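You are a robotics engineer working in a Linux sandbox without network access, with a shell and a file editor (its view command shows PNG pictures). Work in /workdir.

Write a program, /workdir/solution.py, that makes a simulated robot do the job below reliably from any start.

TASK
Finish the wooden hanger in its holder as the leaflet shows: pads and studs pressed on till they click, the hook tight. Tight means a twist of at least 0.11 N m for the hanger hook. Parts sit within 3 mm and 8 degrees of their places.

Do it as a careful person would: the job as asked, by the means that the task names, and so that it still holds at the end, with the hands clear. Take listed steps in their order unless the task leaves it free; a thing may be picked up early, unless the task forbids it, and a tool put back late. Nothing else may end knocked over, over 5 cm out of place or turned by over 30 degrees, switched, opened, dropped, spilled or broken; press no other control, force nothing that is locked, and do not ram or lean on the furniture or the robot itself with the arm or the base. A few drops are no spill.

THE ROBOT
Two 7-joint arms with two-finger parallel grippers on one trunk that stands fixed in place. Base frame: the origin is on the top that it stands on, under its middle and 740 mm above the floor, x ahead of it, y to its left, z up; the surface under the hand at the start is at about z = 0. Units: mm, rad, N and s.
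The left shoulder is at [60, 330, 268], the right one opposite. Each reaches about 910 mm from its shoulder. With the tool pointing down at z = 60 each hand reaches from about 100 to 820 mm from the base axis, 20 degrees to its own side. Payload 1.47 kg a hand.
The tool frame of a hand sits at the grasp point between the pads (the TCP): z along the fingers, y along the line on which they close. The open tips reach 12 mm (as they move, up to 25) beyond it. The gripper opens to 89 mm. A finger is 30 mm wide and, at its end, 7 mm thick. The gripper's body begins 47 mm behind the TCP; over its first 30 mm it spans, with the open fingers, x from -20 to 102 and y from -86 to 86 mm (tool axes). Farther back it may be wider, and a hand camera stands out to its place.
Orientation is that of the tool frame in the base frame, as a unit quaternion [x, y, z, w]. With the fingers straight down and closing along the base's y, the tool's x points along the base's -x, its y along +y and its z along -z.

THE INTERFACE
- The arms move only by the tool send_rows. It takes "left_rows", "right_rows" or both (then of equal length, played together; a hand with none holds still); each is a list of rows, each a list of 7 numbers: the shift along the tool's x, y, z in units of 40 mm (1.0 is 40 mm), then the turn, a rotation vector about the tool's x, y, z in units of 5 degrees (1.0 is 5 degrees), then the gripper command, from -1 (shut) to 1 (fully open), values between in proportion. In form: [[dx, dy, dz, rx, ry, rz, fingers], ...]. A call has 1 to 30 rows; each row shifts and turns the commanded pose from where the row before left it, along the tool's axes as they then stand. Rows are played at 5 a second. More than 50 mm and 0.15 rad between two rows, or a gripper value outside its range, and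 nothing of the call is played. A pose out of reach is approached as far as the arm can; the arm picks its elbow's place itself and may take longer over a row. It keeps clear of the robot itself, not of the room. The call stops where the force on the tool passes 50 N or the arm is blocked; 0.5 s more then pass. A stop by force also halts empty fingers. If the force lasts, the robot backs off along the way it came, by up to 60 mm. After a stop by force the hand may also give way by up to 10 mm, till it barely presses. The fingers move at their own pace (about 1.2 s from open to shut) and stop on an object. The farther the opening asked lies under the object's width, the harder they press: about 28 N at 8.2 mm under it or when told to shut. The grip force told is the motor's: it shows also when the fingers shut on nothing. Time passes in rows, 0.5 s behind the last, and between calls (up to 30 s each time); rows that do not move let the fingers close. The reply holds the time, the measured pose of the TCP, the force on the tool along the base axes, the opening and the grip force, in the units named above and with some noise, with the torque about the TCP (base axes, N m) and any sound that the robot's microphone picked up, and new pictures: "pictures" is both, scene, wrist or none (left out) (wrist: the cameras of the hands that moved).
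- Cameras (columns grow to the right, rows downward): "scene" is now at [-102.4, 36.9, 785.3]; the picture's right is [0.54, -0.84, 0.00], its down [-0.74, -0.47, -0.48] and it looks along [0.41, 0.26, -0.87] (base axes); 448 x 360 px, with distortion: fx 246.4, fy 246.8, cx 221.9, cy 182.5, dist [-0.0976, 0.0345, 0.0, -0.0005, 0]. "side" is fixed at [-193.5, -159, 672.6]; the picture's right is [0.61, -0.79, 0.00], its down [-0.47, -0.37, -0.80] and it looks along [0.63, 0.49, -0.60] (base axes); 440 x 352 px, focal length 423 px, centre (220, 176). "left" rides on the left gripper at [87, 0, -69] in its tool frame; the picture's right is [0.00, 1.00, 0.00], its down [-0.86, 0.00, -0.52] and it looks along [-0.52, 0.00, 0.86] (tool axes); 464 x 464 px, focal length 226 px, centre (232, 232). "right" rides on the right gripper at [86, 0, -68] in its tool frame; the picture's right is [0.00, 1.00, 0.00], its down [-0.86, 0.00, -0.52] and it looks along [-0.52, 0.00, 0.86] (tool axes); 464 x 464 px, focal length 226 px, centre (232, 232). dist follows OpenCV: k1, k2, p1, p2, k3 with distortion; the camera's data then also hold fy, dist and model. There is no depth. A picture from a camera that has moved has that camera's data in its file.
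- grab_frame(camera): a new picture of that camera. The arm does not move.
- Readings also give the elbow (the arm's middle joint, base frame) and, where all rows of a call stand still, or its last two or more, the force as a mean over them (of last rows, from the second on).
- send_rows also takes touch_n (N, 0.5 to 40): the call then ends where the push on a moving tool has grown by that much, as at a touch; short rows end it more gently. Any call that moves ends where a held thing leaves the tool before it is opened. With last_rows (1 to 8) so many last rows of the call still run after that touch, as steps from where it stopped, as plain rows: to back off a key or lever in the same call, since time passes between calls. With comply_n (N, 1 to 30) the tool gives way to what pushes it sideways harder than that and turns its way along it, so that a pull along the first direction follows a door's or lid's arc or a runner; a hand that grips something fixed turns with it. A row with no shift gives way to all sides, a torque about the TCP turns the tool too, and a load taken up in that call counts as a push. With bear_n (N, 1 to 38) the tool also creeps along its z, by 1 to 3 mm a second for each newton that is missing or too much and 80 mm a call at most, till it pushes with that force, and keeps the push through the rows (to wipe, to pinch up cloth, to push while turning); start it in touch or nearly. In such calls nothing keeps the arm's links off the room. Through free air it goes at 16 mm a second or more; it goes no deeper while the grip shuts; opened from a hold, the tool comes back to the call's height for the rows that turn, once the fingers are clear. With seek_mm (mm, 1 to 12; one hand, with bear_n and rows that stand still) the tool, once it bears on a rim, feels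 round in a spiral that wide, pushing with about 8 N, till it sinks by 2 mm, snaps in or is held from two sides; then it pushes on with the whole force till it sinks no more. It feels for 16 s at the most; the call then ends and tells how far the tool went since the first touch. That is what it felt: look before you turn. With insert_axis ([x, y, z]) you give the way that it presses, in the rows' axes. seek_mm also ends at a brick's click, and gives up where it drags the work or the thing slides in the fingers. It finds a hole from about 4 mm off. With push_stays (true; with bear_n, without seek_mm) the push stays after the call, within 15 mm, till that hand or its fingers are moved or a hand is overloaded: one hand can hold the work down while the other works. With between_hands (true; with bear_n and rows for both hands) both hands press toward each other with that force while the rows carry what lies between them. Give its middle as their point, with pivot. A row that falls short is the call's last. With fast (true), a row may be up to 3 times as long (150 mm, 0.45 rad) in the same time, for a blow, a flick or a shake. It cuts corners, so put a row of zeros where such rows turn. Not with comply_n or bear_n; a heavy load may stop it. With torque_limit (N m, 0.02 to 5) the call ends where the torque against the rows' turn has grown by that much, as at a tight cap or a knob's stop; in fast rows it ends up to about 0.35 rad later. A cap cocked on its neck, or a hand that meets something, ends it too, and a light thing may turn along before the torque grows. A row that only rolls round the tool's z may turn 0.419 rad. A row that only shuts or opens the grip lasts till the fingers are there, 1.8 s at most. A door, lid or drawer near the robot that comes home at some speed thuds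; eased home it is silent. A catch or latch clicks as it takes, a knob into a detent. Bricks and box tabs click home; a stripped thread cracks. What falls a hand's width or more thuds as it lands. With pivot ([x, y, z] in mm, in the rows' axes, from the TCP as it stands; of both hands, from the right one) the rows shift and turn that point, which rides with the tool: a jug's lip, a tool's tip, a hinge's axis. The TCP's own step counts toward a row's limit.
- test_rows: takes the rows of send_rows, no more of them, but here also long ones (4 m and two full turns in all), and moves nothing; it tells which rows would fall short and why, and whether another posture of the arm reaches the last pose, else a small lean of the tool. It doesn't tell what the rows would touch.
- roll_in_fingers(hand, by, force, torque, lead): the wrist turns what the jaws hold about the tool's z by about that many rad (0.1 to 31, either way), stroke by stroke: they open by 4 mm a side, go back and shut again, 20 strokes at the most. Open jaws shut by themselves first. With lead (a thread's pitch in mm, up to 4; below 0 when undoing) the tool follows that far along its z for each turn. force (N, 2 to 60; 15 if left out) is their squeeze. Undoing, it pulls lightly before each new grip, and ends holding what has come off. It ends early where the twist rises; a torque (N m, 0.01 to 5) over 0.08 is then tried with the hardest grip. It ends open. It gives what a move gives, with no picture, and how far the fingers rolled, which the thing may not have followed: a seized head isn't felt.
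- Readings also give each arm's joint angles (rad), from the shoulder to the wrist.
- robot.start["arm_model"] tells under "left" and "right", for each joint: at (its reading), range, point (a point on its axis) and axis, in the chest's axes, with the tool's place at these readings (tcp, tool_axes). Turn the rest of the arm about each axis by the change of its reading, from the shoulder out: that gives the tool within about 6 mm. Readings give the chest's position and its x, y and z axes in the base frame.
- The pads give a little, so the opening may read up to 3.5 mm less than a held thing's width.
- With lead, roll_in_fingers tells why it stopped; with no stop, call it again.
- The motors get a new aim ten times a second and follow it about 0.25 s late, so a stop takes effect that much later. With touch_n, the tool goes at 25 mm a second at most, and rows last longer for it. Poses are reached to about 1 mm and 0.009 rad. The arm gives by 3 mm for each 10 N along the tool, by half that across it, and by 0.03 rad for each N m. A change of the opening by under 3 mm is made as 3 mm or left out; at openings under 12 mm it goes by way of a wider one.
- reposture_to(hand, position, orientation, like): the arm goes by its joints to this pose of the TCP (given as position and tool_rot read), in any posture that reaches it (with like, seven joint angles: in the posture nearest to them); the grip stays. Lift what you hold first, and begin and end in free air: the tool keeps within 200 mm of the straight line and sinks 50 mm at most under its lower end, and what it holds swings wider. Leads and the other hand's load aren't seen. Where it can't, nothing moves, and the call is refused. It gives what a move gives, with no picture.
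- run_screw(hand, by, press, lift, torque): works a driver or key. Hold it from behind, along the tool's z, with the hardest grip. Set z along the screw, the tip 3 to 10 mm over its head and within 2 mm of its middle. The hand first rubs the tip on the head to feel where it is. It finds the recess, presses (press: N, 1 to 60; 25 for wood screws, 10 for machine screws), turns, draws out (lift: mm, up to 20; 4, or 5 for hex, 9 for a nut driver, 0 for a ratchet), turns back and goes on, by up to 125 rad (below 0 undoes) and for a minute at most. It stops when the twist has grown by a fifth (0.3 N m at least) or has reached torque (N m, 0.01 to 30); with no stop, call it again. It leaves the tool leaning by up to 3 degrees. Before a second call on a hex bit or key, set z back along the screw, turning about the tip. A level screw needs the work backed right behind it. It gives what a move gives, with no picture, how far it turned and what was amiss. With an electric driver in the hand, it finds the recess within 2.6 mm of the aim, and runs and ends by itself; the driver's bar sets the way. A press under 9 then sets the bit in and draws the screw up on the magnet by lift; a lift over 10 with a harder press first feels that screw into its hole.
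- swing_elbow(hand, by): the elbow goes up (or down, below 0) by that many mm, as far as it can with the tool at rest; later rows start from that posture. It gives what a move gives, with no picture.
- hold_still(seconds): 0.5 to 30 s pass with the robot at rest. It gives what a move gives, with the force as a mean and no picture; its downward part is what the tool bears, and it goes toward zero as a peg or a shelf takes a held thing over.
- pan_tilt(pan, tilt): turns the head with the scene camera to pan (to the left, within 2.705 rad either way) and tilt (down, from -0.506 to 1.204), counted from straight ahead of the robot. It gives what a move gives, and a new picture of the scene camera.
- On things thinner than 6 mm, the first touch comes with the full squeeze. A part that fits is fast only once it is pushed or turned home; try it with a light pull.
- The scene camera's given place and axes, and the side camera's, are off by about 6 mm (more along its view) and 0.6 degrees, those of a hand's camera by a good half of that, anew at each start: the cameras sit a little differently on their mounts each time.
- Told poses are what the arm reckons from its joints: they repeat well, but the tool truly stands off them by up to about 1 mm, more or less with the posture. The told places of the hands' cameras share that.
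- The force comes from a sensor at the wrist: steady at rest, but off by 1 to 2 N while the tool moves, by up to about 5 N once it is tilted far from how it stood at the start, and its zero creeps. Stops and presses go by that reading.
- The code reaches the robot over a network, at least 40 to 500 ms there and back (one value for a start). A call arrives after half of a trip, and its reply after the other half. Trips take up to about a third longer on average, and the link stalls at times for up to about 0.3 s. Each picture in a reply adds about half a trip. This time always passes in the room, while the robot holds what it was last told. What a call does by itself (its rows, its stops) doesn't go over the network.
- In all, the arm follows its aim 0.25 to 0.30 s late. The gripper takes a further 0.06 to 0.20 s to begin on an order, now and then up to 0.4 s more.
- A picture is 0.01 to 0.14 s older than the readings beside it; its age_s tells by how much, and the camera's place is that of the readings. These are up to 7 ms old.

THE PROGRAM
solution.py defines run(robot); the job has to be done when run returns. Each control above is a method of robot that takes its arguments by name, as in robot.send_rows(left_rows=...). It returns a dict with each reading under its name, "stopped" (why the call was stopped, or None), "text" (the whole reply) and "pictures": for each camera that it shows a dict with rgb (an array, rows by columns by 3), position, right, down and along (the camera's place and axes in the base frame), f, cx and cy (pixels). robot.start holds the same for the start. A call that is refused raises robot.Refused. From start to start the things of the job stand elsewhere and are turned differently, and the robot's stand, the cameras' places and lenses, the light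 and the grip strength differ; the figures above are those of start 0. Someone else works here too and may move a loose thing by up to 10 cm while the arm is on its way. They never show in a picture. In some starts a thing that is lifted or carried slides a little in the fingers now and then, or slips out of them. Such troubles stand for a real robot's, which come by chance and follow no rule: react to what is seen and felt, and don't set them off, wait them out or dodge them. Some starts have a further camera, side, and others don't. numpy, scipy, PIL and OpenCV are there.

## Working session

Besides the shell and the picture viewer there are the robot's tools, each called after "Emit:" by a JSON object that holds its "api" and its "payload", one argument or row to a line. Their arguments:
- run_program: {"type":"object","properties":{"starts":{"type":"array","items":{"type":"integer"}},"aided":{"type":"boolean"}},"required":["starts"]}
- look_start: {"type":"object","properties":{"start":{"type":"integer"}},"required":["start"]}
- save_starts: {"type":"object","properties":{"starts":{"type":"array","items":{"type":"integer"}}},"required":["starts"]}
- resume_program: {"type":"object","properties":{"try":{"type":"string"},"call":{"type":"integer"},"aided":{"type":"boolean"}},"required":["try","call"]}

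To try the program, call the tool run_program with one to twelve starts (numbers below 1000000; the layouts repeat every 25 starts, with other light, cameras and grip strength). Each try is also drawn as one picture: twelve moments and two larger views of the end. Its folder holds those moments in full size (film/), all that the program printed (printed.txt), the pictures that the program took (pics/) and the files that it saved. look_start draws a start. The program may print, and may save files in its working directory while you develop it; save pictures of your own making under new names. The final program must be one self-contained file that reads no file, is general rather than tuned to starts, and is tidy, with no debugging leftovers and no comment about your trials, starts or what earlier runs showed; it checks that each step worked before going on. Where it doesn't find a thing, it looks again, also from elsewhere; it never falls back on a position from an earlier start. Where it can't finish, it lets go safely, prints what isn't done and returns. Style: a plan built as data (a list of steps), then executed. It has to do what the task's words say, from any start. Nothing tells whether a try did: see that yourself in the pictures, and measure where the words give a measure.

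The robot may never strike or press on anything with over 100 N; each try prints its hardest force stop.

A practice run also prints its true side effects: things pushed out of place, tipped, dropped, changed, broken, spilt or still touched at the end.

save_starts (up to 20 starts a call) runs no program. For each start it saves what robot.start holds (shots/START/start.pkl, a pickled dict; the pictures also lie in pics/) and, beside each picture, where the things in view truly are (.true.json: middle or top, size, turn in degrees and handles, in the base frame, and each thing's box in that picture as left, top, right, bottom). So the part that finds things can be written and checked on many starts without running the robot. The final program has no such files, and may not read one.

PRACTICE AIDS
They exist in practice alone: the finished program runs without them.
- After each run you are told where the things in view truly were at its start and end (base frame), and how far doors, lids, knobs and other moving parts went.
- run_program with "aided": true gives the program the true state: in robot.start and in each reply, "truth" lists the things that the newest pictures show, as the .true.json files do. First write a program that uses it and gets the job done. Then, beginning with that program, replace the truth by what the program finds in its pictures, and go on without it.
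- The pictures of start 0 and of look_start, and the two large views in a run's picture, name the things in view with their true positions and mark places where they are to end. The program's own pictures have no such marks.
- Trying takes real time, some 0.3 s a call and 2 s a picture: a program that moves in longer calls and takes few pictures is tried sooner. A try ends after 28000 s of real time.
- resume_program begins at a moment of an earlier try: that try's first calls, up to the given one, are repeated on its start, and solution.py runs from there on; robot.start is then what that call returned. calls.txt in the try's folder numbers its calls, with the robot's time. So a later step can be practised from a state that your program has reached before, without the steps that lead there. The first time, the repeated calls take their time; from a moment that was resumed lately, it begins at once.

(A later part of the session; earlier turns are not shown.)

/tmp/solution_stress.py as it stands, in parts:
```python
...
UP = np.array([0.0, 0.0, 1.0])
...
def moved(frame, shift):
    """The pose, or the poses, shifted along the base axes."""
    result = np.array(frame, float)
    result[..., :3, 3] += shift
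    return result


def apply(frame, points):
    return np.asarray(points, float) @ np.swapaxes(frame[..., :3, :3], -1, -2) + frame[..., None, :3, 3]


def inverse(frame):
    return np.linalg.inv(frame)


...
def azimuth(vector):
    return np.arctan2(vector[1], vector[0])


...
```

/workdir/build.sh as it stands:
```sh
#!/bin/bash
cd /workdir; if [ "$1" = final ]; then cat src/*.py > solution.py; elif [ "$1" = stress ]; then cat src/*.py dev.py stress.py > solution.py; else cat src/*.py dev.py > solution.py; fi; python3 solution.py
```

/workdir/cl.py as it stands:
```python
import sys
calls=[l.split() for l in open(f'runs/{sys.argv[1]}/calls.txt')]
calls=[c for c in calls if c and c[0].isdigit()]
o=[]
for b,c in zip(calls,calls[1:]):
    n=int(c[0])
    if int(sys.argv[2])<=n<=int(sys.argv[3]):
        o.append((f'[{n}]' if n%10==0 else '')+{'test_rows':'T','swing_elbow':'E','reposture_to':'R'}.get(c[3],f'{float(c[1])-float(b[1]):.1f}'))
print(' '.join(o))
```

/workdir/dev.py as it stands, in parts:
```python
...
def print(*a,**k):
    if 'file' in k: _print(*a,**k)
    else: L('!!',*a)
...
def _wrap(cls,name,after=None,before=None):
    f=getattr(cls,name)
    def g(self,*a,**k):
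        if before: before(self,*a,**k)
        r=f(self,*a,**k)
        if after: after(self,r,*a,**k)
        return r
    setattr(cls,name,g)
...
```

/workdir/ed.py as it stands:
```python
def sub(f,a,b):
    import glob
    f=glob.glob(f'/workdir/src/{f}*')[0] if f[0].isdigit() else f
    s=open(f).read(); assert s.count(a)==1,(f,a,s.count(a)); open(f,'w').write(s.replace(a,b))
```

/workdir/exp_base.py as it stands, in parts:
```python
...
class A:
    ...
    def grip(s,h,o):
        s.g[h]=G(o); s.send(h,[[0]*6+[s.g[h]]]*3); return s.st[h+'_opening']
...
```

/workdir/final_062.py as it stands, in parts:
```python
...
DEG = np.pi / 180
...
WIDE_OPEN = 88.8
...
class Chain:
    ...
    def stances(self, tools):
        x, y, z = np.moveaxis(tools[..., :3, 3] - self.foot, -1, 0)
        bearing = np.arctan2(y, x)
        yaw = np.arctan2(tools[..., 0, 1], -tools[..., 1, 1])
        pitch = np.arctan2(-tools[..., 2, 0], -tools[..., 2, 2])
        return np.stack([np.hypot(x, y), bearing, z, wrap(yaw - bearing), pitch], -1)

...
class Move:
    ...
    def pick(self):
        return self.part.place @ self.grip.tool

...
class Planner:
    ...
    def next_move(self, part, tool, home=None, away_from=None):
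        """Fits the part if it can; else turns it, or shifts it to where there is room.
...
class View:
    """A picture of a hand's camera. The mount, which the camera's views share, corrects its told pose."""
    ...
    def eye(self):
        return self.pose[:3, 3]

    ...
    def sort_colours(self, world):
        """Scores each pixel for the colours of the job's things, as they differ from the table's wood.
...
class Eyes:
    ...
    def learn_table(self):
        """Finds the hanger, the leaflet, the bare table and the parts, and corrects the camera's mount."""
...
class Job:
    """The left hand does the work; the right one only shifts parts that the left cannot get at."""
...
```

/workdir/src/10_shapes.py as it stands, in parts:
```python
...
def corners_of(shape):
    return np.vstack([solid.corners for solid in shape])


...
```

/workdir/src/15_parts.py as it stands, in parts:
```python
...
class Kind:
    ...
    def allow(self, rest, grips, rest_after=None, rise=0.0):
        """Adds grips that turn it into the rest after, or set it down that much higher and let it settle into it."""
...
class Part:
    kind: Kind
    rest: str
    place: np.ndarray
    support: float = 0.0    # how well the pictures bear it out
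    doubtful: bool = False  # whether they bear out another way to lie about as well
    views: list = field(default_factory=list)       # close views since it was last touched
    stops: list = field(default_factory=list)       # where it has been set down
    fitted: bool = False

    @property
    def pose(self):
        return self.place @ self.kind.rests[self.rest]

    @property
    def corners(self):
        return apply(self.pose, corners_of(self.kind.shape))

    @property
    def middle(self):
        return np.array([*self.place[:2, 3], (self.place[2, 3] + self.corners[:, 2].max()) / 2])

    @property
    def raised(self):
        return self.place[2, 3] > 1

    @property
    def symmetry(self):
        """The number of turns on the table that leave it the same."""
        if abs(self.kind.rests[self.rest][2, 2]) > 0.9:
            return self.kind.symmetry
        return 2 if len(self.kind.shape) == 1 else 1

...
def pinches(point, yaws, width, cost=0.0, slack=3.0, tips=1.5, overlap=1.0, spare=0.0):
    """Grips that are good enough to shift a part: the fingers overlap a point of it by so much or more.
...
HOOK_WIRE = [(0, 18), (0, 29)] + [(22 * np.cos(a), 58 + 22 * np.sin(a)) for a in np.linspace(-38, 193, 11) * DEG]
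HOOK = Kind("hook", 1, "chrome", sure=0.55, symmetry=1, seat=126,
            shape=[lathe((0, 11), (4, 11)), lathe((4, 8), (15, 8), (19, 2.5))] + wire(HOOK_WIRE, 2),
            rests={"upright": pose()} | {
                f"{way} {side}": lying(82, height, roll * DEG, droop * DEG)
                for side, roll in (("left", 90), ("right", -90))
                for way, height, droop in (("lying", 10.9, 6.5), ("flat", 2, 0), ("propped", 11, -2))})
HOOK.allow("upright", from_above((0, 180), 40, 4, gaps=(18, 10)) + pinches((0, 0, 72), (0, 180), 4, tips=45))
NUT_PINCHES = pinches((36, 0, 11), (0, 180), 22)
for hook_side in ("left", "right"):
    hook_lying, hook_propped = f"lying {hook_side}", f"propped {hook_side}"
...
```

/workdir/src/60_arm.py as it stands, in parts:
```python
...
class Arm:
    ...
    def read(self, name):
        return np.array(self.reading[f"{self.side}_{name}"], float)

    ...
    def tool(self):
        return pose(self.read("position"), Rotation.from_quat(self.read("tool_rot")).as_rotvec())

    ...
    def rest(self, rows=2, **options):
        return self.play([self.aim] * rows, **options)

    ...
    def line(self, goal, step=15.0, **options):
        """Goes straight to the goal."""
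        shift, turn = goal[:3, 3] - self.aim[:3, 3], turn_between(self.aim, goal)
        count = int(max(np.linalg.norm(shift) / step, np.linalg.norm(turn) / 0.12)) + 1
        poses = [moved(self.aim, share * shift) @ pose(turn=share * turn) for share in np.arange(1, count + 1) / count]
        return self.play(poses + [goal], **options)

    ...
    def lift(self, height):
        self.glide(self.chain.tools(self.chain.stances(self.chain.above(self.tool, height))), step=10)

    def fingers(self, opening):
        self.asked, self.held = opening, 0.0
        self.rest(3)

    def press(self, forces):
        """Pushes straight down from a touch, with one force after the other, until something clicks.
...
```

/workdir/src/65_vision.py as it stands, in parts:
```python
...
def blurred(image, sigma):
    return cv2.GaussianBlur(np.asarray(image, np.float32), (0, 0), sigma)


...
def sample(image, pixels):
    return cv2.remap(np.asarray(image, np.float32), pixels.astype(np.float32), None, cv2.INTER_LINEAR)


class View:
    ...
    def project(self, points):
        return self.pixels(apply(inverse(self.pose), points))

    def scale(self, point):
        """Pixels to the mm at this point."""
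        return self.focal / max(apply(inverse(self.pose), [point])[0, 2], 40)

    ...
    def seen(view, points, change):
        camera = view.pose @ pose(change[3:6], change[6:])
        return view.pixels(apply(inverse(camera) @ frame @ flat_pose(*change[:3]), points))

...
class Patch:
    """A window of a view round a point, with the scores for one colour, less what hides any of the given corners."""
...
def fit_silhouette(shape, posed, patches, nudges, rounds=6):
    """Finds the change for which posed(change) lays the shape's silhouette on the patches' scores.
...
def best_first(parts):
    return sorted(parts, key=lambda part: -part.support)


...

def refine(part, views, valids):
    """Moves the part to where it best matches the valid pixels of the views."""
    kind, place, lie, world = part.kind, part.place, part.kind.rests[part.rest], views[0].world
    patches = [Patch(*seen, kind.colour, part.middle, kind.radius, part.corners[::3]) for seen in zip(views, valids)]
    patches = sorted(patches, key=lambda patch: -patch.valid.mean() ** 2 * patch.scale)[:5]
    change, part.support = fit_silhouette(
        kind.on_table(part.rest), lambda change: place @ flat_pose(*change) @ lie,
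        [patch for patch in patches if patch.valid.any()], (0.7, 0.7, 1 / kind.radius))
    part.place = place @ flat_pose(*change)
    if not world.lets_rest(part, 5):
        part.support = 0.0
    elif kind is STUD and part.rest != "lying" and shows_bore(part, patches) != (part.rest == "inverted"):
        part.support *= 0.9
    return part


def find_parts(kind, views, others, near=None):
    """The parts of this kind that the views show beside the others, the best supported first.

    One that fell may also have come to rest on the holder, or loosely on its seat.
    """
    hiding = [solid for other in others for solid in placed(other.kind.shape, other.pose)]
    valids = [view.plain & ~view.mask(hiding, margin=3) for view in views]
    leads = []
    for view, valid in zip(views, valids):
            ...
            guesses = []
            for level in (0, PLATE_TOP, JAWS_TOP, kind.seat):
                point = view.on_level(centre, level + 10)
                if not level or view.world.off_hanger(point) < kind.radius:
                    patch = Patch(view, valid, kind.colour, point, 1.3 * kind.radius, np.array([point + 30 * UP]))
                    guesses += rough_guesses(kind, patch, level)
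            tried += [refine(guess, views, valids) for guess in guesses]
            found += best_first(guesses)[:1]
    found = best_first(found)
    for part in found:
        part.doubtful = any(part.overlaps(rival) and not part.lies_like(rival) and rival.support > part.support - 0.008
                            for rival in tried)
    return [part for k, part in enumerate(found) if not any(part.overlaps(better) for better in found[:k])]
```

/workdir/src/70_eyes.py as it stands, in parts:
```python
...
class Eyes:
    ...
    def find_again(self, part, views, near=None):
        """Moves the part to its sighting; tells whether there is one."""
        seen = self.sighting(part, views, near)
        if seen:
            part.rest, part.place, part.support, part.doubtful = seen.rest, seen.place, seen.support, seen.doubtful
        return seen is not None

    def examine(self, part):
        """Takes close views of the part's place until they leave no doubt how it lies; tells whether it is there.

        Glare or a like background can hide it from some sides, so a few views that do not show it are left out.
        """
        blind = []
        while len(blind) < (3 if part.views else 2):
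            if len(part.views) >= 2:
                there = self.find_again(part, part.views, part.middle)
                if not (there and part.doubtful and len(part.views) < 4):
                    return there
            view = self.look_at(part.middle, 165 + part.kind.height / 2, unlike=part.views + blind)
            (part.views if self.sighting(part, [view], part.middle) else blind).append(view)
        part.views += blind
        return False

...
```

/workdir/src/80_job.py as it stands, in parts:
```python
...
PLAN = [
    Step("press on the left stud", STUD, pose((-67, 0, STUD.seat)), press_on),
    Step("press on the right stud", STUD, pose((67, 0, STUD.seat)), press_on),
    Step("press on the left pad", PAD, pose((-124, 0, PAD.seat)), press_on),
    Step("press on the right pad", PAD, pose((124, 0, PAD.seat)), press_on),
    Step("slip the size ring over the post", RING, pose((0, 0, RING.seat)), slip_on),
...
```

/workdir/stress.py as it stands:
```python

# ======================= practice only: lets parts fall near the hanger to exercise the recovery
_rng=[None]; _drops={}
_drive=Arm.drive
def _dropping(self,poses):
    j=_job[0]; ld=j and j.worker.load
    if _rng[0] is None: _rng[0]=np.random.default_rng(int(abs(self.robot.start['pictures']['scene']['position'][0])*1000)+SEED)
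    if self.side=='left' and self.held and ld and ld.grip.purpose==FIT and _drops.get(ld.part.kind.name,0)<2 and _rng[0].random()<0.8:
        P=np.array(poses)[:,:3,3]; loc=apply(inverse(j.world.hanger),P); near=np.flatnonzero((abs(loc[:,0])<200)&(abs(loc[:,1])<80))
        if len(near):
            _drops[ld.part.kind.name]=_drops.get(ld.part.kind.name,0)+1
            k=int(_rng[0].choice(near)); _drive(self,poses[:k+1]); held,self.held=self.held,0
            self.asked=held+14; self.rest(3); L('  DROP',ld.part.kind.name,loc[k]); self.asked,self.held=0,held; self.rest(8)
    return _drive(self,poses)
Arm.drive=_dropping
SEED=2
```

```bash
cd /workdir && python3 cl.py 063_start135 555 640 | tr '\n' ' ' | cut -c1-1300; ls runs/063_start135/pics | sort -n | tail -4; cat > solution.py <<'EOF'
def run(robot):
    r = robot.grab_frame(camera='left')
    print(robot.start['left_position'], robot.start['left_opening'], robot.start['left_wrist_force'])
    print([(t['name'], t['centre'], t['tilt']) for t in r['truth'] if 'shirt' not in t['name']])
EOF
```

```text
T 1.2 4.4 3.3 3.3 [560]2.5 2.4 T 4.6 E 1.4 T 1.9 1.6 3.4 [570]2.7 2.4 4.1 1.4 2.5 1.7 5.4 2.4 4.0 1.4 [580]2.7 1.5 4.8 2.4 4.0 1.4 2.7 1.5 4.8 2.4 [590]4.1 1.3 2.9 1.6 4.9 2.4 4.0 1.4 2.9 1.6 [600]5.3 2.5 4.0 1.5 1.4 2.6 1.6 4.8 2.5 4.0 [610]1.4 2.6 1.7 4.7 2.5 4.0 1.5 2.5 1.7 6.1 [620]2.0 2.1 2.0 2.0 2.1 2.0 2.0 2.0 2.0 2.5 [630]T 1.4 E T 6.9 1.4 
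607_left.json
607_left.png
612_left.json
612_left.png
```

```bash
cd /workdir && cat src/*.py > solution.py && cat >> solution.py <<'EOF'


def run(robot):
    def show(tag):
        r = robot.grab_frame(camera='left')
        print(tag, arm.tool[:3, 3].round(1), arm.opening, arm.read('wrist_force'), [(t['name'][-6:], t['centre'], t['tilt']) for t in r['truth'] if t['name'][-3:] in ('ger', 'ook', 'pad')])
    arm = Arm(robot, 'left')
    show('before')
    if arm.opening > 10:
        arm.rest(15)
        show('waited')
        arm.fingers(0)
        arm.line(moved(arm.aim, -60 * UP), step=1.5, touch_n=3)
        show('touch')
        arm.press((6, 10))
        show('pressed')
        arm.lift(30)
EOF
```

```text
(no output)
```

Emit:
{"api": "resume_program", "payload": {
  "try": "063_start135",
  "call": 629,
  "aided": true
}}

```text
start 135: the program ran to its end; ended at 1357 s after 11 calls; force stops 0; side effects: none; picture: runs/064_start135/film.png
truly, at the start (base frame, mm): size ring middle [35.0, 553.0, 8.0], turned -137.0 degrees; shoulder pad middle [5.0, 470.0, 15.0], turned -92.0 degrees; strap stud middle [219.0, 350.0, 8.0], turned 42.0 degrees; shoulder pad middle [150.0, 399.0, 15.0], turned -57.0 degrees; strap stud middle [219.0, 202.0, 8.0], turned -154.0 degrees; hanger hook middle [100.0, 625.0, 2.0], turned 1.0 degrees; small blue t-shirt middle [388.0, -74.0, 24.0], its own corners (two of the hem, then the upper outer ends) [[365.0, -57.0, 2.0], [314.0, -25.0, 3.0], [331.0, -11.0, 4.0], [453.0, -103.0, 1.0]], the middle of its top edge [364.0, 43.0, 2.0], 26% lying open; small wooden hanger middle [245.0, 435.0, 75.0], turned -76.0 degrees
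truly, at the end (base frame, mm): size ring middle [245.0, 434.0, 119.0], turned -118.0 degrees; shoulder pad middle [275.0, 315.0, 53.0], turned 105.0 degrees; strap stud middle [229.0, 500.0, 93.0], turned 157.0 degrees; shoulder pad middle [215.0, 556.0, 56.0], turned -76.0 degrees; strap stud middle [261.0, 370.0, 91.0], turned -119.0 degrees; hanger hook middle [245.0, 434.0, 168.0], turned -75.0 degrees; small wooden hanger middle [245.0, 435.0, 76.0], turned -76.0 degrees; hanger leaflet middle [452.0, 466.0, 133.0], turned -75.0 degrees; folded orange t-shirt middle [447.0, -412.0, 30.0], turned -74.0 degrees; folded white t-shirt middle [455.0, -417.0, 10.0], turned -77.0 degrees; cedar block middle [303.0, -670.0, 9.0], turned -84.0 degrees; wool soap middle [197.0, -698.0, 10.0], turned -70.0 degrees
before [244.8 433.8 247.4] 24.1 [-0.3 -0.8 -0.3] [('er pad', [275.0, 315.0, 53.0], 0), ('er pad', [216.0, 556.0, 56.0], 0), ('r hook', [245.0, 435.0, 168.0], 0), ('hanger', [245.0, 435.0, 76.0], 0)]
waited [244.8 433.8 247.3] 24.1 [-0.4 -0.8 -0.3] [('er pad', [275.0, 315.0, 53.0], 0), ('er pad', [216.0, 556.0, 56.0], 0), ('r hook', [245.0, 435.0, 168.0], 0), ('hanger', [245.0, 435.0, 76.0], 0)]
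touch [245.5 433.6 232.7] 0.0 [-0.3 -0.6  0.8] [('er pad', [275.0, 315.0, 53.0], 1), ('er pad', [216.0, 556.0, 56.0], 1), ('r hook', [246.0, 435.0, 168.0], 1), ('hanger', [245.0, 435.0, 76.0], 1)]
pressed [244.8 434.2 236.5] 0.0 [-0.3 -0.4 -0.1] [('er pad', [275.0, 315.0, 53.0], 1), ('er pad', [215.0, 556.0, 56.0], 1), ('r hook', [245.0, 434.0, 168.0], 1), ('hanger', [245.0, 435.0, 76.0], 1)]
```

```bash
cd /workdir && cp final_062.py solution.py
grep -n "rests\[\|\.rest\b" src/50_planner.py src/65_vision.py src/70_eyes.py src/80_job.py | grep -v "arm.rest\|guess" | cut -c1-165; sed -n '/^def loaded_balls/,/^$/p' src/*.py; sed -n '/^class Patch/,/def draw/p' src/65_vision.py; sed -n '/^def sample/,/^$/p' src/65_vision.py; grep -n "^PINCH_\|^HOVER" src/*.py; sed -n 132,137p src/15_parts.py
```

```text
src/50_planner.py:29:    held = inverse(grip.tool) @ part.kind.rests[part.rest]
src/50_planner.py:97:        grips = [grip for grip in part.kind.grips[part.rest] if grip.purpose in purposes]
src/65_vision.py:356:    kind, place, lie, world = part.kind, part.place, part.kind.rests[part.rest], views[0].world
src/65_vision.py:360:        kind.on_table(part.rest), lambda change: place @ flat_pose(*change) @ lie,
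src/65_vision.py:365:    elif kind is STUD and part.rest != "lying" and shows_bore(part, patches) != (part.rest == "inverted"):
src/70_eyes.py:120:            part.rest, part.place, part.support, part.doubtful = seen.rest, seen.place, seen.support, seen.doubtful
src/80_job.py:88:        move.part.place, move.part.rest = move.target, move.grip.rest_after
src/80_job.py:96:            self.load = Move(part, replace(grip, purpose=SHIFT, rest_after=part.rest, tool_after=grip.tool), part.place)
def loaded_balls(part, grip):
    """Balls that cover the hand with this part in it, even if that slides a little."""
    held = inverse(grip.tool) @ part.kind.rests[part.rest]
    load = [(*apply(held, [solid.middle])[0], np.linalg.norm(solid.half)) for solid in part.kind.shape]
    return np.vstack([hand_balls(grip.width), load, np.add(load, (0, 0, 10, 0))])

class Patch:
    """A window of a view round a point, with the scores for one colour, less what hides any of the given corners."""

    def __init__(self, view, valid, colour, point, radius, corners):
        self.view, self.scale = view, min(view.scale(point), 2.5)
        half = int(radius * self.scale * 1.25) + 4
        self.corner, self.size = np.rint(view.project([point])[0]) - half, (2 * half + 1, 2 * half + 1)
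        pixels = self.corner + np.dstack(np.meshgrid(*map(np.arange, self.size)))
        hiding = [solid for solid in view.world.hanger_solids
                  if (solid.cast(view.eye, corners - view.eye)[0] < 0.98).any()]
        self.valid = (sample(valid, pixels) > 0.5) & ~grown(view.draw(hiding, np.eye(4), self.corner, self.size) > 0, 1)
        self.score = sample(view.scores[colour], pixels) * self.valid

    def draw(self, shape, frame, shift=0):
def sample(image, pixels):
    return cv2.remap(np.asarray(image, np.float32), pixels.astype(np.float32), None, cv2.INTER_LINEAR)

src/15_parts.py:186:PINCH_PITCHES = np.array([0, 8, -8, 15, -15, 23, -23, 27, 30, -30, 38, -38, -45, -52, -58]) * DEG
src/15_parts.py:187:PINCH_OFFSETS = (0, 5, -5, 11, -11, 13.5, -13.5, 16, -16, 20, -20, 22, 24, 26)
src/50_planner.py:4:HOVER = 55.0
        if margin >= -spare:
            awkward = cost + abs(pitch) + abs(aside) / 15 + (1 / (0.5 + margin) if margin >= 0 else 7 - margin)
            grips += [Grip(SHIFT, pose(point, (0, 0, yaw * DEG)) @ tool, width, width + 2 * gap,
                           awkward + 10 / gap, slack) for yaw in yaws for gap in (9, 4)]
    return grips
```

```bash
cd /workdir && sed -n 34,141p src/50_planner.py; sed -n '/^def fit_silhouette/,/return change/p' src/65_vision.py | head -40
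```

```text
class Planner:
    """Plans for one arm. Parts are left where the fitting arm can go on with them."""

    def __init__(self, arm, fitter, world):
        self.arm, self.chain, self.fitter, self.world = arm, arm.chain, fitter.chain, world
        self.failures = []      # grips that did not work out; others are tried first

    def clearing_move(self, part, tool):
        """Shifts another part that is in the way."""
        others = [other for other in self.world.parts if other is not part and not other.fitted]
        for other in sorted(others, key=lambda other: np.linalg.norm(other.middle - part.middle)):
            if any(self.usable(part, Space(self.chain, self.world, [part, other]), tool, FIT, TURN, SHIFT)):
                move = self.next_move(other, tool, away_from=part.middle)
                if move:
                    return move
        return None

    def next_move(self, part, tool, home=None, away_from=None):
        """Fits the part if it can; else turns it, or shifts it to where there is room.

        Without a home it only shifts, and so it does with a part that is not on the table, where it may lie any way.
        """
        space = Space(self.chain, self.world, [part])
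        for purpose in (SHIFT,) if home is None or part.raised else (FIT, TURN, SHIFT):
            moves = []
            for grip in itertools.islice(self.usable(part, space, tool, purpose), 6):
                targets = (self.homes(part, grip, space, home) if purpose == FIT
                           else self.spots(part, grip, space, away_from))
                for target in itertools.islice(targets, 3):
                    moves.append(Move(part, grip, target))
                    if self.can_carry(moves[-1], space, directly=True):
                        return moves[-1]
            for move in moves:
                if self.can_carry(move, space, directly=False):
                    return move
        return None

    def rolling_move(self, part, tool):
        """For a part that the fingers cannot get round."""
        grips = self.usable(part, Space(self.chain, self.world, [part]), tool, ROLL)
        return next((Move(part, grip, part.place) for grip in grips), None)

    def can_carry(self, move, space, directly):
        """Whether a way leads from the pick to the drop, directly or with a change of posture high above."""
        chain, cover = self.chain, loaded_balls(move.part, move.grip)
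        lifted = chain.above(move.pick, HOVER)
        legs = [(lifted, move.drop, HOVER)] if directly else [
            (lifted, chain.high_above(lifted), 0), (chain.high_above(move.drop), move.drop, HOVER)]
        return all(next(space.routes(start, chain.postures(start[None])[0][0], goal, cover, hover), None) is not None
                   for start, goal, hover in legs)

    @staticmethod
    def grip_ease(space, place, grips):
        ease = np.zeros(len(grips))
        for width, opening in {(grip.width, grip.opening) for grip in grips}:
            alike = [k for k, grip in enumerate(grips) if (grip.width, grip.opening) == (width, opening)]
            tools = place @ np.array([grips[k].tool for k in alike])
            over_table = on_grid(space.world.table, apply(tools, [(0, 0, 20)])[:, 0])
            ease[alike] = over_table * space.ease(tools, np.vstack([hand_balls(opening), hand_balls(width)]))
        return ease

    def usable(self, part, space, tool, *purposes):
        """The grips for these purposes that can be had where the part is, the best first."""
        grips = [grip for grip in part.kind.grips[part.rest] if grip.purpose in purposes]
        if not grips:
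            return []
        ease = self.grip_ease(space, part.place, grips)
        costs = np.array([grip.cost + 2 * self.failures.count(grip) for grip in grips]) - 3 * np.sqrt(np.abs(ease))
        picks = part.place @ np.array([grip.tool for grip in grips])
        costs += 0.3 * self.chain.effort(tool, picks)
        hopeful = [(grips[k], picks[k]) for k in np.argsort(costs) if ease[k] > 0][:150]
        return (grip for grip, pick in hopeful
                if not space.near_robot(pick, hand_balls(grip.opening)) or self.arm.admits(pick, grip.opening))

    def homes(self, part, grip, space, home):
        """The turns of the part in its home that the hand can bring it to, best with the camera over the nearer end."""
        turns = part.kind.symmetry
        targets = np.array([home @ flat_pose(0, 0, k * 2 * np.pi / turns) for k in range(turns)])
        tools = targets @ grip.tool_after
        ease = space.ease(tools, hand_balls(release_opening(part.kind, grip)))
        outward = unit((home[:3, 3] - self.world.hanger[:3, 3]) * (1, 1, 0))
        costs = 0.2 * self.chain.effort(part.place @ grip.tool, tools) - ease - tools[:, :3, 0] @ outward
        costs -= 10 * np.abs(tools[:, :3, 0] @ home[:3, 0])
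        return (targets[k] for k in np.argsort(costs) if ease[k] > 0)

    def spots(self, part, grip, space, away_from):
        """Places on the table, the nearest first, where this grip can leave the part ready for its next move."""
        spots = self.world.free_spots(part)
        radii = np.linalg.norm(spots - self.fitter.foot, axis=1)
        spots = spots[(radii > 230) & (radii < 560)]
        if away_from is not None:
            spots = spots[np.linalg.norm(spots - away_from, axis=1) > 160]
        for stop in part.stops[-2:] if grip.purpose == SHIFT else ():
            spots = spots[np.linalg.norm(spots - stop, axis=1) > 60]
        ways = np.linalg.norm(spots - part.middle, axis=1)
        ways += 0.5 * np.linalg.norm(spots - self.world.hanger[:3, 3], axis=1)
        spots = spots[np.argsort(ways)][:120]
        onward = [other for other in part.kind.grips[grip.rest_after] if other.purpose in (FIT, TURN)][::2]
        cover, later = hand_balls(release_opening(part.kind, grip)), Space(self.fitter, self.world, [part])
        for k in range(0, len(spots), 8) if onward else ():
            targets = np.array([pose(spot, (0, 0, yaw * DEG)) for spot in spots[k:k + 8] for yaw in ALL_ROUND])
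            tools = targets @ grip.tool_after
            ease = space.ease(tools, cover)
            for index in np.argsort(self.chain.effort(part.place @ grip.tool, tools)):
                landings = (targets[index] @ flat_pose(0, 0, yaw) for yaw in (-0.25, 0, 0.25))
                if ease[index] > 0.9 and all(self.grip_ease(later, place, onward).max() > 0.9 for place in landings):
                    yield targets[index]

def fit_silhouette(shape, posed, patches, nudges, rounds=6):
    """Finds the change for which posed(change) lays the shape's silhouette on the patches' scores.

    Each view may be off a little by itself. Returns the change with the support: the correlation of
    silhouette and scores, less where the shape is faint, mostly hidden or shaded unlike itself.
    """
    count, shifts = len(nudges), np.zeros((len(patches), 2))
    change, unknowns = np.zeros(count), count + shifts.size
    stiffness = np.r_[[0.3] * count, np.repeat([1 / np.sqrt(patch.scale) for patch in patches], 2)]
    for turn in range(rounds + 1):
        slopes, errors = [np.diag(stiffness)], [-stiffness * np.r_[np.zeros(count), shifts.ravel()]]
        matches, weights = np.zeros((2, len(patches)))
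        for k, (patch, shift) in enumerate(zip(patches, shifts)):
            drawn = patch.draw(shape, posed(change), shift)
            near = grown(drawn > 0.2, int(2 + 3 * patch.scale)) & patch.valid
            if drawn[near].sum() < 0.3 * drawn.sum() + 3:
                continue
            model, score = drawn[near] - drawn[near].mean(), patch.score[near] - patch.score[near].mean()
            gain = max(model @ score / (model @ model + 1e-6), 0)
            matches[k] = gain * np.linalg.norm(model) / (np.linalg.norm(score) + 1e-6) * min(1, gain / 0.3)
            weights[k] = (drawn[near].sum() / drawn.sum()) ** 2 * np.sqrt(patch.scale)
            slope = np.zeros((unknowns, near.sum()))
            slope[:count] = [(patch.draw(shape, posed(change + nudge), shift)
                              - patch.draw(shape, posed(change - nudge), shift))[near] / 2 for nudge in np.diag(nudges)]
            slope[count + 2 * k:][:2] = -np.array(np.gradient(drawn))[::-1, near]
            slopes.append(gain * (slope.T - slope.mean(1)))
            errors.append(score - gain * model)
        weights /= weights.sum() + 0.12
        step = np.clip(np.linalg.lstsq(np.vstack(slopes), np.concatenate(errors), rcond=None)[0], -4, 4)
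        if turn == rounds or np.abs(step).max() < 0.1 or matches @ weights < min(0.1 + 0.1 * turn, 0.3):
            break
        change += step[:count] * nudges
        shifts += step[count:].reshape(-1, 2)
    shadings = np.array([patch.shading(shape, posed(change), shift) if match else 0
                         for patch, shift, match in zip(patches, shifts, matches)])
    return change, (matches * (0.9 + 0.1 * shadings)) @ weights
```

```bash
cd /workdir && python3 - <<'EOF'
from ed import sub
sub('15', """    fitted: bool = False

    @property
    def pose(self):
        return self.place @ self.kind.rests[self.rest]
""", """    fitted: bool = False
    lean: np.ndarray = None                         # stands in for the rest's pose while it leans on something

    @property
    def lie(self):
        return self.kind.rests.get(self.rest, self.lean)

    @property
    def pose(self):
        return self.place @ self.lie
""")
sub('15', "if abs(self.kind.rests[self.rest][2, 2]) > 0.9:", "if abs(self.lie[2, 2]) > 0.9:")
sub('15', """NUT_PINCHES = pinches((36, 0, 11), (0, 180), 22)
""", """NUT_SPOT = np.array([36, 0, 11])
NUT_PINCHES = pinches(NUT_SPOT, (0, 180), 22)
HOOK.allow("leaning", [grip for grip in pinches(NUT_SPOT, (0, 20, -20, 40, -40, 180, 160, 200, 140, 220), 22, slack=7)
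                       if grip.tool[0, 2] < -0.1], "lying left", rise=0.5)
""")
sub('50', "inverse(grip.tool) @ part.kind.rests[part.rest]", "inverse(grip.tool) @ part.lie")
sub('65', "part.place, part.kind.rests[part.rest], views[0].world", "part.place, part.lie, views[0].world")
sub('65', """def find_parts(kind, views, others, near=None):""", '''def leaning_hook(views, valids, near):
    """The hook as it may lean on something, at any angle: finds its nut, then the turn about that."""
    def shown(points, blur):
        images = [blurred(view.scores[HOOK.colour] * valid, blur * min(view.scale(near), 2.5))
                  for view, valid in zip(views, valids)]
        return np.mean([np.abs(sample(image, view.project(points))) ** 0.5 for view, image in zip(views, images)], 0)

    steps, foot = np.arange(-75, 76, 3), pose(-7 * UP)
    spots = near * (1, 1, 0) + np.stack(np.meshgrid(steps, steps, np.arange(8, 70, 3)), -1).reshape(len(steps), -1, 3)
    nut = spots.reshape(-1, 3)[shown(spots, 4).argmax()]
    angles = list(itertools.product(range(0, 360, 8), range(10, 140, 7), range(0, 360, 15)))
    frames = np.tile(pose(nut), (len(angles), 1, 1))
    frames[:, :3, :3] = Rotation.from_euler("ZYZ", angles, degrees=True).as_matrix()
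    start = frames[shown(apply(frames @ foot, [(x, 0, z) for x, z in HOOK_WIRE]), 2).mean(1).argmax()]
    corners = apply(start @ foot, corners_of(HOOK.shape))
    patches = best_patches(HOOK, views, valids, (corners.min(0) + corners.max(0)) / 2, corners)
    change, support = fit_silhouette(HOOK.shape, lambda change: start @ pose(change[:3], change[3:]) @ foot,
                                     patches, [0.7] * 3 + [0.015, 0.015, 0.04], rounds=8)
    frame = start @ pose(change[:3], change[3:])
    place = pose(frame[:3, 3], (0, 0, azimuth(-frame[:, 2]))) @ pose(-NUT_SPOT)
    place[2, 3] = max(place[2, 3], 0)
    return Part(HOOK, "leaning", place, 0.9 * support * (abs(frame[2, 2]) > 0.2), lean=inverse(place) @ frame @ foot)


def find_parts(kind, views, others, near=None):''')
sub('65', '''def refine(part, views, valids):''', '''def best_patches(kind, views, valids, middle, corners):
    """The few patches that show most of a part with this middle and these corners."""
    patches = [Patch(*seen, kind.colour, middle, kind.radius, corners[::3]) for seen in zip(views, valids)]
    patches = sorted(patches, key=lambda patch: -patch.valid.mean() ** 2 * patch.scale)[:5]
    return [patch for patch in patches if patch.valid.any()]


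def refine(part, views, valids):''')
sub('65', """    patches = [Patch(*seen, kind.colour, part.middle, kind.radius, part.corners[::3]) for seen in zip(views, valids)]
    patches = sorted(patches, key=lambda patch: -patch.valid.mean() ** 2 * patch.scale)[:5]
""", "")
sub('65', "        [patch for patch in patches if patch.valid.any()], (0.7, 0.7, 1 / kind.radius))", "        best_patches(kind, views, valids, part.middle, part.corners), (0.7, 0.7, 1 / kind.radius))")
sub('65', """    found = best_first(found)
    for part in found:
        part.doubtful""", """    found = best_first(found)
    if kind is HOOK and len(views) > 1 and found and found[0].support < 0.7:
        found = best_first(found + [leaning_hook(views, valids, found[0].middle)])
    for part in found:
        part.doubtful""")
sub('70', "            part.rest, part.place, part.support, part.doubtful = seen.rest, seen.place, seen.support, seen.doubtful",
"""            part.rest, part.lean, part.place = seen.rest, seen.lean, seen.place
            part.support, part.doubtful = seen.support, seen.doubtful""")
sub('70', """        part.views += blind
        return False""", """        part.views += blind
        return part.kind is HOOK and self.find_again(part, part.views, part.middle)""")
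sub('70', """so a few views that do not show it are left out.
""", """so a few views that do not show it are left out.
        A leaning hook is made out only in several views together.
""")
EOF
./build.sh; awk 'length>120' src/*.py; sed -n '71,$p' dev.py | cut -c1-220; python3 cl.py 063_start116 520 580 | tr '\n' ' '; ls runs/063_start116/pics | grep png | sort -n | awk -F_ '$1>500 && $1<600{printf "%s ",$1}'
```

```text
        _job[0]=Job(robot)
        for _ in range(2):
            a=Arm(robot,'left'); s=a.chain.stances(a.tool); a.play(a.chain.between([s,s+(40,0,120,0,0)])); a.rest(2,pictures='both'); robot.start.update(a.reading)
    try: _run(robot)
    except Exception: L(traceback.format_exc()); raise
    L('cpu',round(time.process_time()-t))
[520]T 2.8 T 0.7 3.0 2.8 3.0 1.7 2.0 T [530]3.9 1.3 2.0 T 1.3 0.8 T 4.5 0.8 T [540]3.7 0.8 T 6.6 1.6 E 2.4 0.7 E T [550]2.9 0.8 T 3.0 E 0.8 E T 3.0 E [560]0.8 E T 4.2 0.7 T 3.2 E 0.8 E [570]T 6.6 4.1 E 0.8 E T 3.8 0.9 0.8 [580]T 528 531 536 565 569 574 586 589 593 599 
```

```bash
cd /workdir && cat > onlyhook.py <<'EOF'

_DONE=PLAN[:5]; del PLAN[:5]
_wrap(World,'set_hanger',lambda w,r,f:setattr(w,'parts',[Part(s.kind,'upright',f@s.home,fitted=True) for s in _DONE]))
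EOF
./build.sh && cat onlyhook.py >> solution.py
```

```text
(no output)
```

Emit:
{"api": "resume_program", "payload": {
  "try": "063_start116",
  "call": 528,
  "aided": true
}}

```text
start 116: the program ran to its end; ended at 1850 s after 452 calls; force stops 0; side effects: none; picture: runs/065_start116/film.png
truly, at the start (base frame, mm): size ring middle [329.0, 314.0, 8.0], turned -20.0 degrees; shoulder pad middle [154.0, 148.0, 15.0], turned 109.0 degrees; strap stud middle [365.0, 473.0, 8.0], turned -167.0 degrees; shoulder pad middle [228.0, 315.0, 15.0], turned -71.0 degrees; strap stud middle [208.0, 517.0, 8.0], turned -81.0 degrees; hanger hook middle [280.0, 425.0, 7.0], turned -87.0 degrees; small blue t-shirt middle [411.0, -191.0, 24.0], its own corners (two of the hem, then the upper outer ends) [[394.0, -169.0, 2.0], [353.0, -124.0, 3.0], [374.0, -115.0, 4.0], [466.0, -237.0, 1.0]], the middle of its top edge [421.0, -72.0, 2.0], 26% lying open; small wooden hanger middle [412.0, 338.0, 75.0], turned -91.0 degrees; hanger leaflet middle [625.0, 310.0, 133.0], turned -95.0 degrees
truly, at the end (base frame, mm): size ring middle [512.0, 300.0, 8.0], turned -12.0 degrees; shoulder pad middle [239.0, 181.0, 15.0], turned 2.0 degrees; strap stud middle [413.0, 405.0, 91.0], turned 90.0 degrees; shoulder pad middle [415.0, 462.0, 54.0], turned 88.0 degrees; strap stud middle [410.0, 271.0, 91.0], turned -123.0 degrees; hanger hook middle [412.0, 338.0, 167.0], turned -82.0 degrees; folded orange t-shirt middle [377.0, -533.0, 30.0], turned -90.0 degrees; folded white t-shirt middle [384.0, -539.0, 10.0], turned -93.0 degrees; small blue t-shirt middle [411.0, -191.0, 24.0], its own corners (two of the hem, then the upper outer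 ends) [[394.0, -169.0, 2.0], [353.0, -124.0, 3.0], [374.0, -115.0, 4.0], [466.0, -237.0, 1.0]], the middle of its top edge [421.0, -72.0, 2.0], 26% lying open
```

```bash
cd /workdir && d=$(ls -d runs/*_start116 | tail -1); wc -l $d/log.txt; head -34 $d/log.txt | cut -c1-150
```

```text
71 runs/065_start116/log.txt
parts [0, 1, 2, 3, 4, 5, 6, 7, 8, 9, 10] hook lying right [280. 426.   2.] 0.78;
hanger [411.8 337.8 -91.2] [([412.0, 338.0, 75.0], -91.0)] mount [ 1.  -0.4  0.5] [-0.23, -0.3, 0.41]
 see [11, 12] True hook lying right [278.9 426.9   2.6] 0.63  ([280.0, 425.0, 7.0], -87.0, 97)
t=1024.4 left SHIFT hook r273b21z26y161p-0 w 22 40 -> r310b-33z26y-72p0 [310. 125.  75.]
 see [11, 12, 13] True hook lying right [280.9 426.1   2.3] 0.67  ([280.0, 425.0, 7.0], -87.0, 97)
!! screw the hook tight: the part slipped out of the fingers
  slip at [305.5 413.6 109.2] r259b19z109y153p0
 see [14, 15] True hook lying right [308.7 425.2  -3. ] 0.72  ([308.0, 427.0, 7.0], -93.0, 97)
t=1076.7 left SHIFT hook r306b18z28y-21p8 w 22 40 -> r271b-29z28y89p8 [275. 160.  60.]
 see [14, 15, 16] True hook lying right [308.5 425.8  -2.9] 0.65  ([308.0, 427.0, 7.0], -93.0, 97)
 see [17] False blind ([277.0, 161.0, 27.0], -28.0, 66)
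 see [18] False blind ([277.0, 161.0, 27.0], -28.0, 66)
 see [17, 18] True hook leaning [274.  157.2  62.8] 0.57  ([277.0, 161.0, 27.0], -28.0, 66)
t=1125.7 left SHIFT hook r270b-31z31y74p8 w 22 40 -> r313b-42z29y82p8 [275.  90.  60.]
 see [17, 18, 19] False hook leaning [274.  157.2  62.8] 0.57  ([277.0, 161.0, 27.0], -28.0, 66)
!! screw the hook tight: the hook does not lie as it seemed to
 see [20] False blind ([277.0, 161.0, 27.0], -28.0, 66)
 see [21] False blind ([277.0, 161.0, 27.0], -28.0, 66)
 see [22] False blind ([277.0, 161.0, 27.0], -28.0, 66)
 see [19, 20, 21, 22] False hook leaning [274.  157.2  62.8] 0.57  ([277.0, 161.0, 27.0], -28.0, 66)
 see [22] False hook leaning [274.  157.2  62.8] 0.57  ([277.0, 161.0, 27.0], -28.0, 66)
 see [23] True hook lying right [277.8 162.8  63. ] 0.54 ? ([277.0, 161.0, 27.0], -28.0, 66)
 see [25] False blind ([277.0, 161.0, 27.0], -28.0, 66)
 see [24, 26] False hook lying right [277.8 162.8  63. ] 0.54 ? ([277.0, 161.0, 27.0], -28.0, 66)
 see [26] True hook lying left [291.8 228.5 -88.6] 0.53 ? ([277.0, 161.0, 27.0], -28.0, 66)
 see [27] False blind ([277.0, 161.0, 27.0], -28.0, 66)
 see [28] False blind ([277.0, 161.0, 27.0], -28.0, 66)
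 see [27, 28] False hook lying left [291.8 228.5 -88.6] 0.53 ? ([277.0, 161.0, 27.0], -28.0, 66)
!! screw the hook tight: the hook is not where it was
parts [29, 30, 31, 32, 33, 34, 35] hook lying left [ 308.  219. -120.] 0.50;
 see [36] False blind ([277.0, 161.0, 27.0], -28.0, 66)
 see [37] False blind ([277.0, 161.0, 27.0], -28.0, 66)
 see [36, 37] False hook lying left [ 308.2  219.4 -119.7] 0.5  ([277.0, 161.0, 27.0], -28.0, 66)
 see [37] False hook lying left [ 308.2  219.4 -119.7] 0.5  ([277.0, 161.0, 27.0], -28.0, 66)
```

```bash
cd /workdir && tail -n 26 runs/065_start116/log.txt | cut -c1-140;  ls runs/063_start116/pics | grep png | sort -n | awk -F_ '$1>690 && $1<870{printf "%s ",$1}'; echo; python3 cl.py 063_start116 735 800 | tr '\n' ' '
```

```text
 see [54] False blind ([277.0, 161.0, 27.0], -28.0, 66)
 see [55] False blind ([277.0, 161.0, 27.0], -28.0, 66)
 see [54, 55] True hook leaning [274.4 156.6  62.7] 0.6  ([277.0, 161.0, 27.0], -28.0, 66)
t=1473.8 left SHIFT hook r271b-31z31y94p8 w 22 40 -> r271b-31z29y91p8 [275. 160.  60.]
 see [54, 55, 56] True hook leaning [273.3 155.3  63.1] 0.6  ([277.0, 161.0, 27.0], -28.0, 66)
 see [58] False blind ([278.0, 165.0, 26.0], -30.0, 67)
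 see [59] False blind ([278.0, 165.0, 26.0], -30.0, 67)
 see [60] False blind ([278.0, 165.0, 26.0], -30.0, 67)
 see [57, 58, 59, 60] True hook leaning [275.8 161.5  60.5] 0.62  ([278.0, 165.0, 26.0], -30.0, 67)
t=1542.9 left SHIFT hook r271b-30z29y-89p-8 w 22 40 -> r313b-42z29y-78p-8 [275.  90.  60.]
 see [58, 59, 60, 61] True hook leaning [276.  162.6  60.4] 0.63  ([278.0, 165.0, 26.0], -30.0, 67)
    touc2.5 [ 0.3  0.3 32. ] F [-0.3 -0.4 -0.2] o 21.9   
 see [62, 63] True hook lying right [276.2  84.7  57.8] 0.75  ([275.0, 84.0, 7.0], -31.0, 97)
t=1596.0 left TURN hook r324b-47z26y105p-63 w 16 38 -> r317b-45z28y105p34 [275.  90. -30.]
 see [62, 63, 64] True hook lying right [276.1  84.2  57.2] 0.73  ([275.0, 84.0, 7.0], -31.0, 97)
 see [65, 66] True hook upright [275.4  90.8 -37.7] 0.84  ([275.0, 91.0, 41.0], -38.0, 0)
t=1659.3 left FIT hook r322b-48z65y10p-0 w 4 40 -> r352b1z191y-82p-0 [411.8 337.8 -81.2]
 see [65, 66, 67] True hook upright [275.5  90.9 -37.6] 0.86  ([275.0, 91.0, 41.0], -38.0, 0)
  held 68 [412.4 337.3 245.2] 4.1 ([412.0, 338.0, 223.0], -81.0, 0)
    play 0.4 held 4.1 4.1
    touc2.5 [ 0.7  1.1 10.5] F [-0.4  0.   0.6] o 4.1   
    bear5 seek4 [ 1.2 -0.3  3. ] F [-0.2  0.   0.3] o 4.1   it sank and bea 
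    torq0.1 [-0.4 -0.  -0.1] F [-0.6  0.4 -0.2] o 4.1   the torque grew 
    TIGHT True 0.77 6.5
!! The hanger is finished.
cpu 283
693 699 706 712 716 723 727 732 736 741 745 748 755 759 763 768 772 777 784 790 797 801 805 810 816 820 824 830 834 838 845 850 856 863 866 869 
0.9 1.0 0.8 T 3.8 [740]0.8 T 4.2 E 0.8 E T 6.5 1.6 0.8 [750]T 6.6 1.4 E 1.1 0.8 E T 2.8 0.8 [760]T 2.7 E 0.7 E T 2.8 E 1.0 0.7 [770]E T 4.2 0.8 T 3.0 E 0.8 E T [780]6.6 4.1 E 0.8 E T 3.0 1.0 0.7 T [790]2.2 E 2.0 0.9 0.8 T 2.1 2.2 2.2 1.3 [800]0.8 
```

```bash
cd /workdir && python3 - <<'EOF'
from ed import sub
sub('65', "        found = best_first(found + [leaning_hook(views, valids, found[0].middle)])",
"""        leaning = leaning_hook(views, valids, found[0].middle)
        if leaning.support > found[0].support + 0.07:
            return [leaning]""")
sub('65', "0.9 * support * (abs", "support * (abs")
EOF
./build.sh && cat onlyhook.py >> solution.py
```

```text
(no output)
```

Emit:
{"api": "resume_program", "payload": {
  "try": "063_start116",
  "call": 790,
  "aided": true
}}

```text
start 116: the program crashed; ended at 1675 s after 3 calls; force stops 0; side effects: none; picture: runs/066_start116/film.png
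truly, at the start (base frame, mm): size ring middle [329.0, 314.0, 8.0], turned -20.0 degrees; shoulder pad middle [154.0, 148.0, 15.0], turned 109.0 degrees; strap stud middle [365.0, 473.0, 8.0], turned -167.0 degrees; shoulder pad middle [228.0, 315.0, 15.0], turned -71.0 degrees; strap stud middle [208.0, 517.0, 8.0], turned -81.0 degrees; hanger hook middle [280.0, 425.0, 7.0], turned -87.0 degrees; small blue t-shirt middle [411.0, -191.0, 24.0], its own corners (two of the hem, then the upper outer ends) [[394.0, -169.0, 2.0], [353.0, -124.0, 3.0], [374.0, -115.0, 4.0], [466.0, -237.0, 1.0]], the middle of its top edge [421.0, -72.0, 2.0], 26% lying open; small wooden hanger middle [412.0, 338.0, 75.0], turned -91.0 degrees; hanger leaflet middle [625.0, 310.0, 133.0], turned -95.0 degrees
truly, at the end (base frame, mm): size ring middle [512.0, 300.0, 8.0], turned -12.0 degrees; shoulder pad middle [258.0, 141.0, 18.0], turned 0.0 degrees; strap stud middle [413.0, 405.0, 91.0], turned 90.0 degrees; shoulder pad middle [414.0, 462.0, 54.0], turned 89.0 degrees; strap stud middle [410.0, 271.0, 91.0], turned -123.0 degrees; hanger hook middle [280.0, 425.0, 7.0], turned -87.0 degrees; folded orange t-shirt middle [377.0, -533.0, 30.0], turned -90.0 degrees; folded white t-shirt middle [384.0, -539.0, 10.0], turned -93.0 degrees; small wooden hanger middle [412.0, 338.0, 75.0], turned -91.0 degrees; small blue t-shirt middle [411.0, -191.0, 24.0], its own corners (two of the hem, then the upper outer ends) [[394.0, -169.0, 2.0], [353.0, -124.0, 3.0], [374.0, -115.0, 4.0], [466.0, -237.0, 1.0]], the middle of its top edge [421.0, -72.0, 2.0], 26% lying open
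Traceback (most recent call last):
  File "solution.py", line 2112, in run
    a=Arm(robot,'left'); s=a.chain.stances(a.tool); a.play(a.chain.between([s,s+(40,0,120,0,0)])); a.rest(2,pictures='both'); robot.start.update(a.reading)
                                                    ~~~~~~^^^^^^^^^^^^^^^^^^^^^^^^^^^^^^^^^^^^^^^
  File "solution.py", line 2057, in g
    r=f(self,*a,**k)
  File "solution.py", line 929, in play
    self.reading = self.robot.send_rows(**self.rows(some), pictures=pictures, **options)
                   ~~~~~~~~~~~~~~~~~~~~^^^^^^^^^^^^^^^^^^^^^^^^^^^^^^^^^^^^^^^^^^^^^^^^^
Refused: row 1 steps farther than a row can; nothing moved
```

```bash
cd /workdir && d=$(ls -d runs/*_start116 | tail -1); wc -l $d/log.txt; head -24 $d/log.txt | cut -c1-130; tail -3 $d/log.txt
```

```text
0 runs/066_start116/log.txt
```

```bash
cd /workdir && ./build.sh final && cp solution.py cand.py && cp final_062.py solution.py && cat > t18.py <<'EOF'
import glob,json,pickle,time
from cand import *
np.set_printoptions(suppress=True,precision=1)
cam=np.eye(4); cam[:3,:3]=np.array([[0,1,0],[-.856,0,-.517],[-.517,0,.856]]).T; cam[:3,3]=(87,0,-69)
F={int(f.split('/')[-1].split('_')[0]):f for f in glob.glob('runs/063_start116/pics/*_left.json')}; N=sorted(F)
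class R:
    def test_rows(s,**k): return {'text':''}
r=R(); r.start=pickle.load(open('shots/16/start.pkl','rb')); job=Job(r); w=job.world; e=job.worker.eyes
job.worker.arm.fingers=lambda o:None
def V(n,o):
    j=json.load(open(F[n])); j['rgb']=cv2.imread(F[n][:-4]+'png')[...,::-1].copy(); C=pose(j['position']); C[:3,:3]=np.array([j['right'],j['down'],j['along']]).T
    v=View(j,C@inverse(cam),o,e.mount); v.sort_colours(w); return v
M=[n for n in N if n>0]
e.survey=lambda:[V(n,WIDE_OPEN) for n in M[:7]]; e.hanger_views=lambda:[V(n,WIDE_OPEN) for n in M[7:11]]
e.learn_table(); print(w.hanger[:2,3])
w.parts=[Part(s.kind,'upright',w.hanger@s.home,fitted=True) for s in PLAN[:5]]
P=np.array([382,343,30.])
for ns in ([574,586],[586,589],[638,641],[641,645,649],[706,712],[732,736,741,745],[797,801],[850,856],[863,866,869],[918,925]):
    t=time.time(); f=find_parts(HOOK,[V(n,0) for n in ns],w.parts,P)
    p=f[0] if f else None
    print(ns,p and (p.rest,round(p.support,2),p.place[:3,3],round(azimuth(p.place[:,0])/DEG),apply(p.pose,[(0,0,41)])[0]),round(time.time()-t,1))
    if p and p.rest=='leaning': keep=p
w.parts.append(keep); t=time.time(); a=job.worker.arm
m=job.worker.planner.next_move(keep,a.aim,w.hanger@PLAN[5].home)
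print(len(HOOK.grips['leaning']),m and (m.pick[:3,3],a.chain.stances(m.pick)[3:]/DEG,m.grip.opening,m.target[:3,3]),time.time()-t)
EOF
python3 t18.py | sed 's/array//g; s/np.float64//g'
```

```text
Traceback (most recent call last):
  File "/workdir/t18.py", line 15, in <module>
    e.learn_table(); print(w.hanger[:2,3])
    ~~~~~~~~~~~~~^^
  File "/workdir/cand.py", line 1599, in learn_table
    if not self.gather_parts(views):
           ~~~~~~~~~~~~~~~~~^^^^^^^
  File "/workdir/cand.py", line 1610, in gather_parts
    found = [part for part in find_parts(kind, views, world.parts) if part.support > least]
                              ~~~~~~~~~~^^^^^^^^^^^^^^^^^^^^^^^^^^
  File "/workdir/cand.py", line 1498, in find_parts
    tried += [refine(guess, views, valids) for guess in guesses]
              ~~~~~~^^^^^^^^^^^^^^^^^^^^^^
  File "/workdir/cand.py", line 1445, in refine
    elif kind is STUD and part.rest != "lying" and shows_bore(part, patches) != (part.rest == "inverted"):
                                                                    ^^^^^^^
NameError: name 'patches' is not defined. Did you mean: 'pinches'?
```

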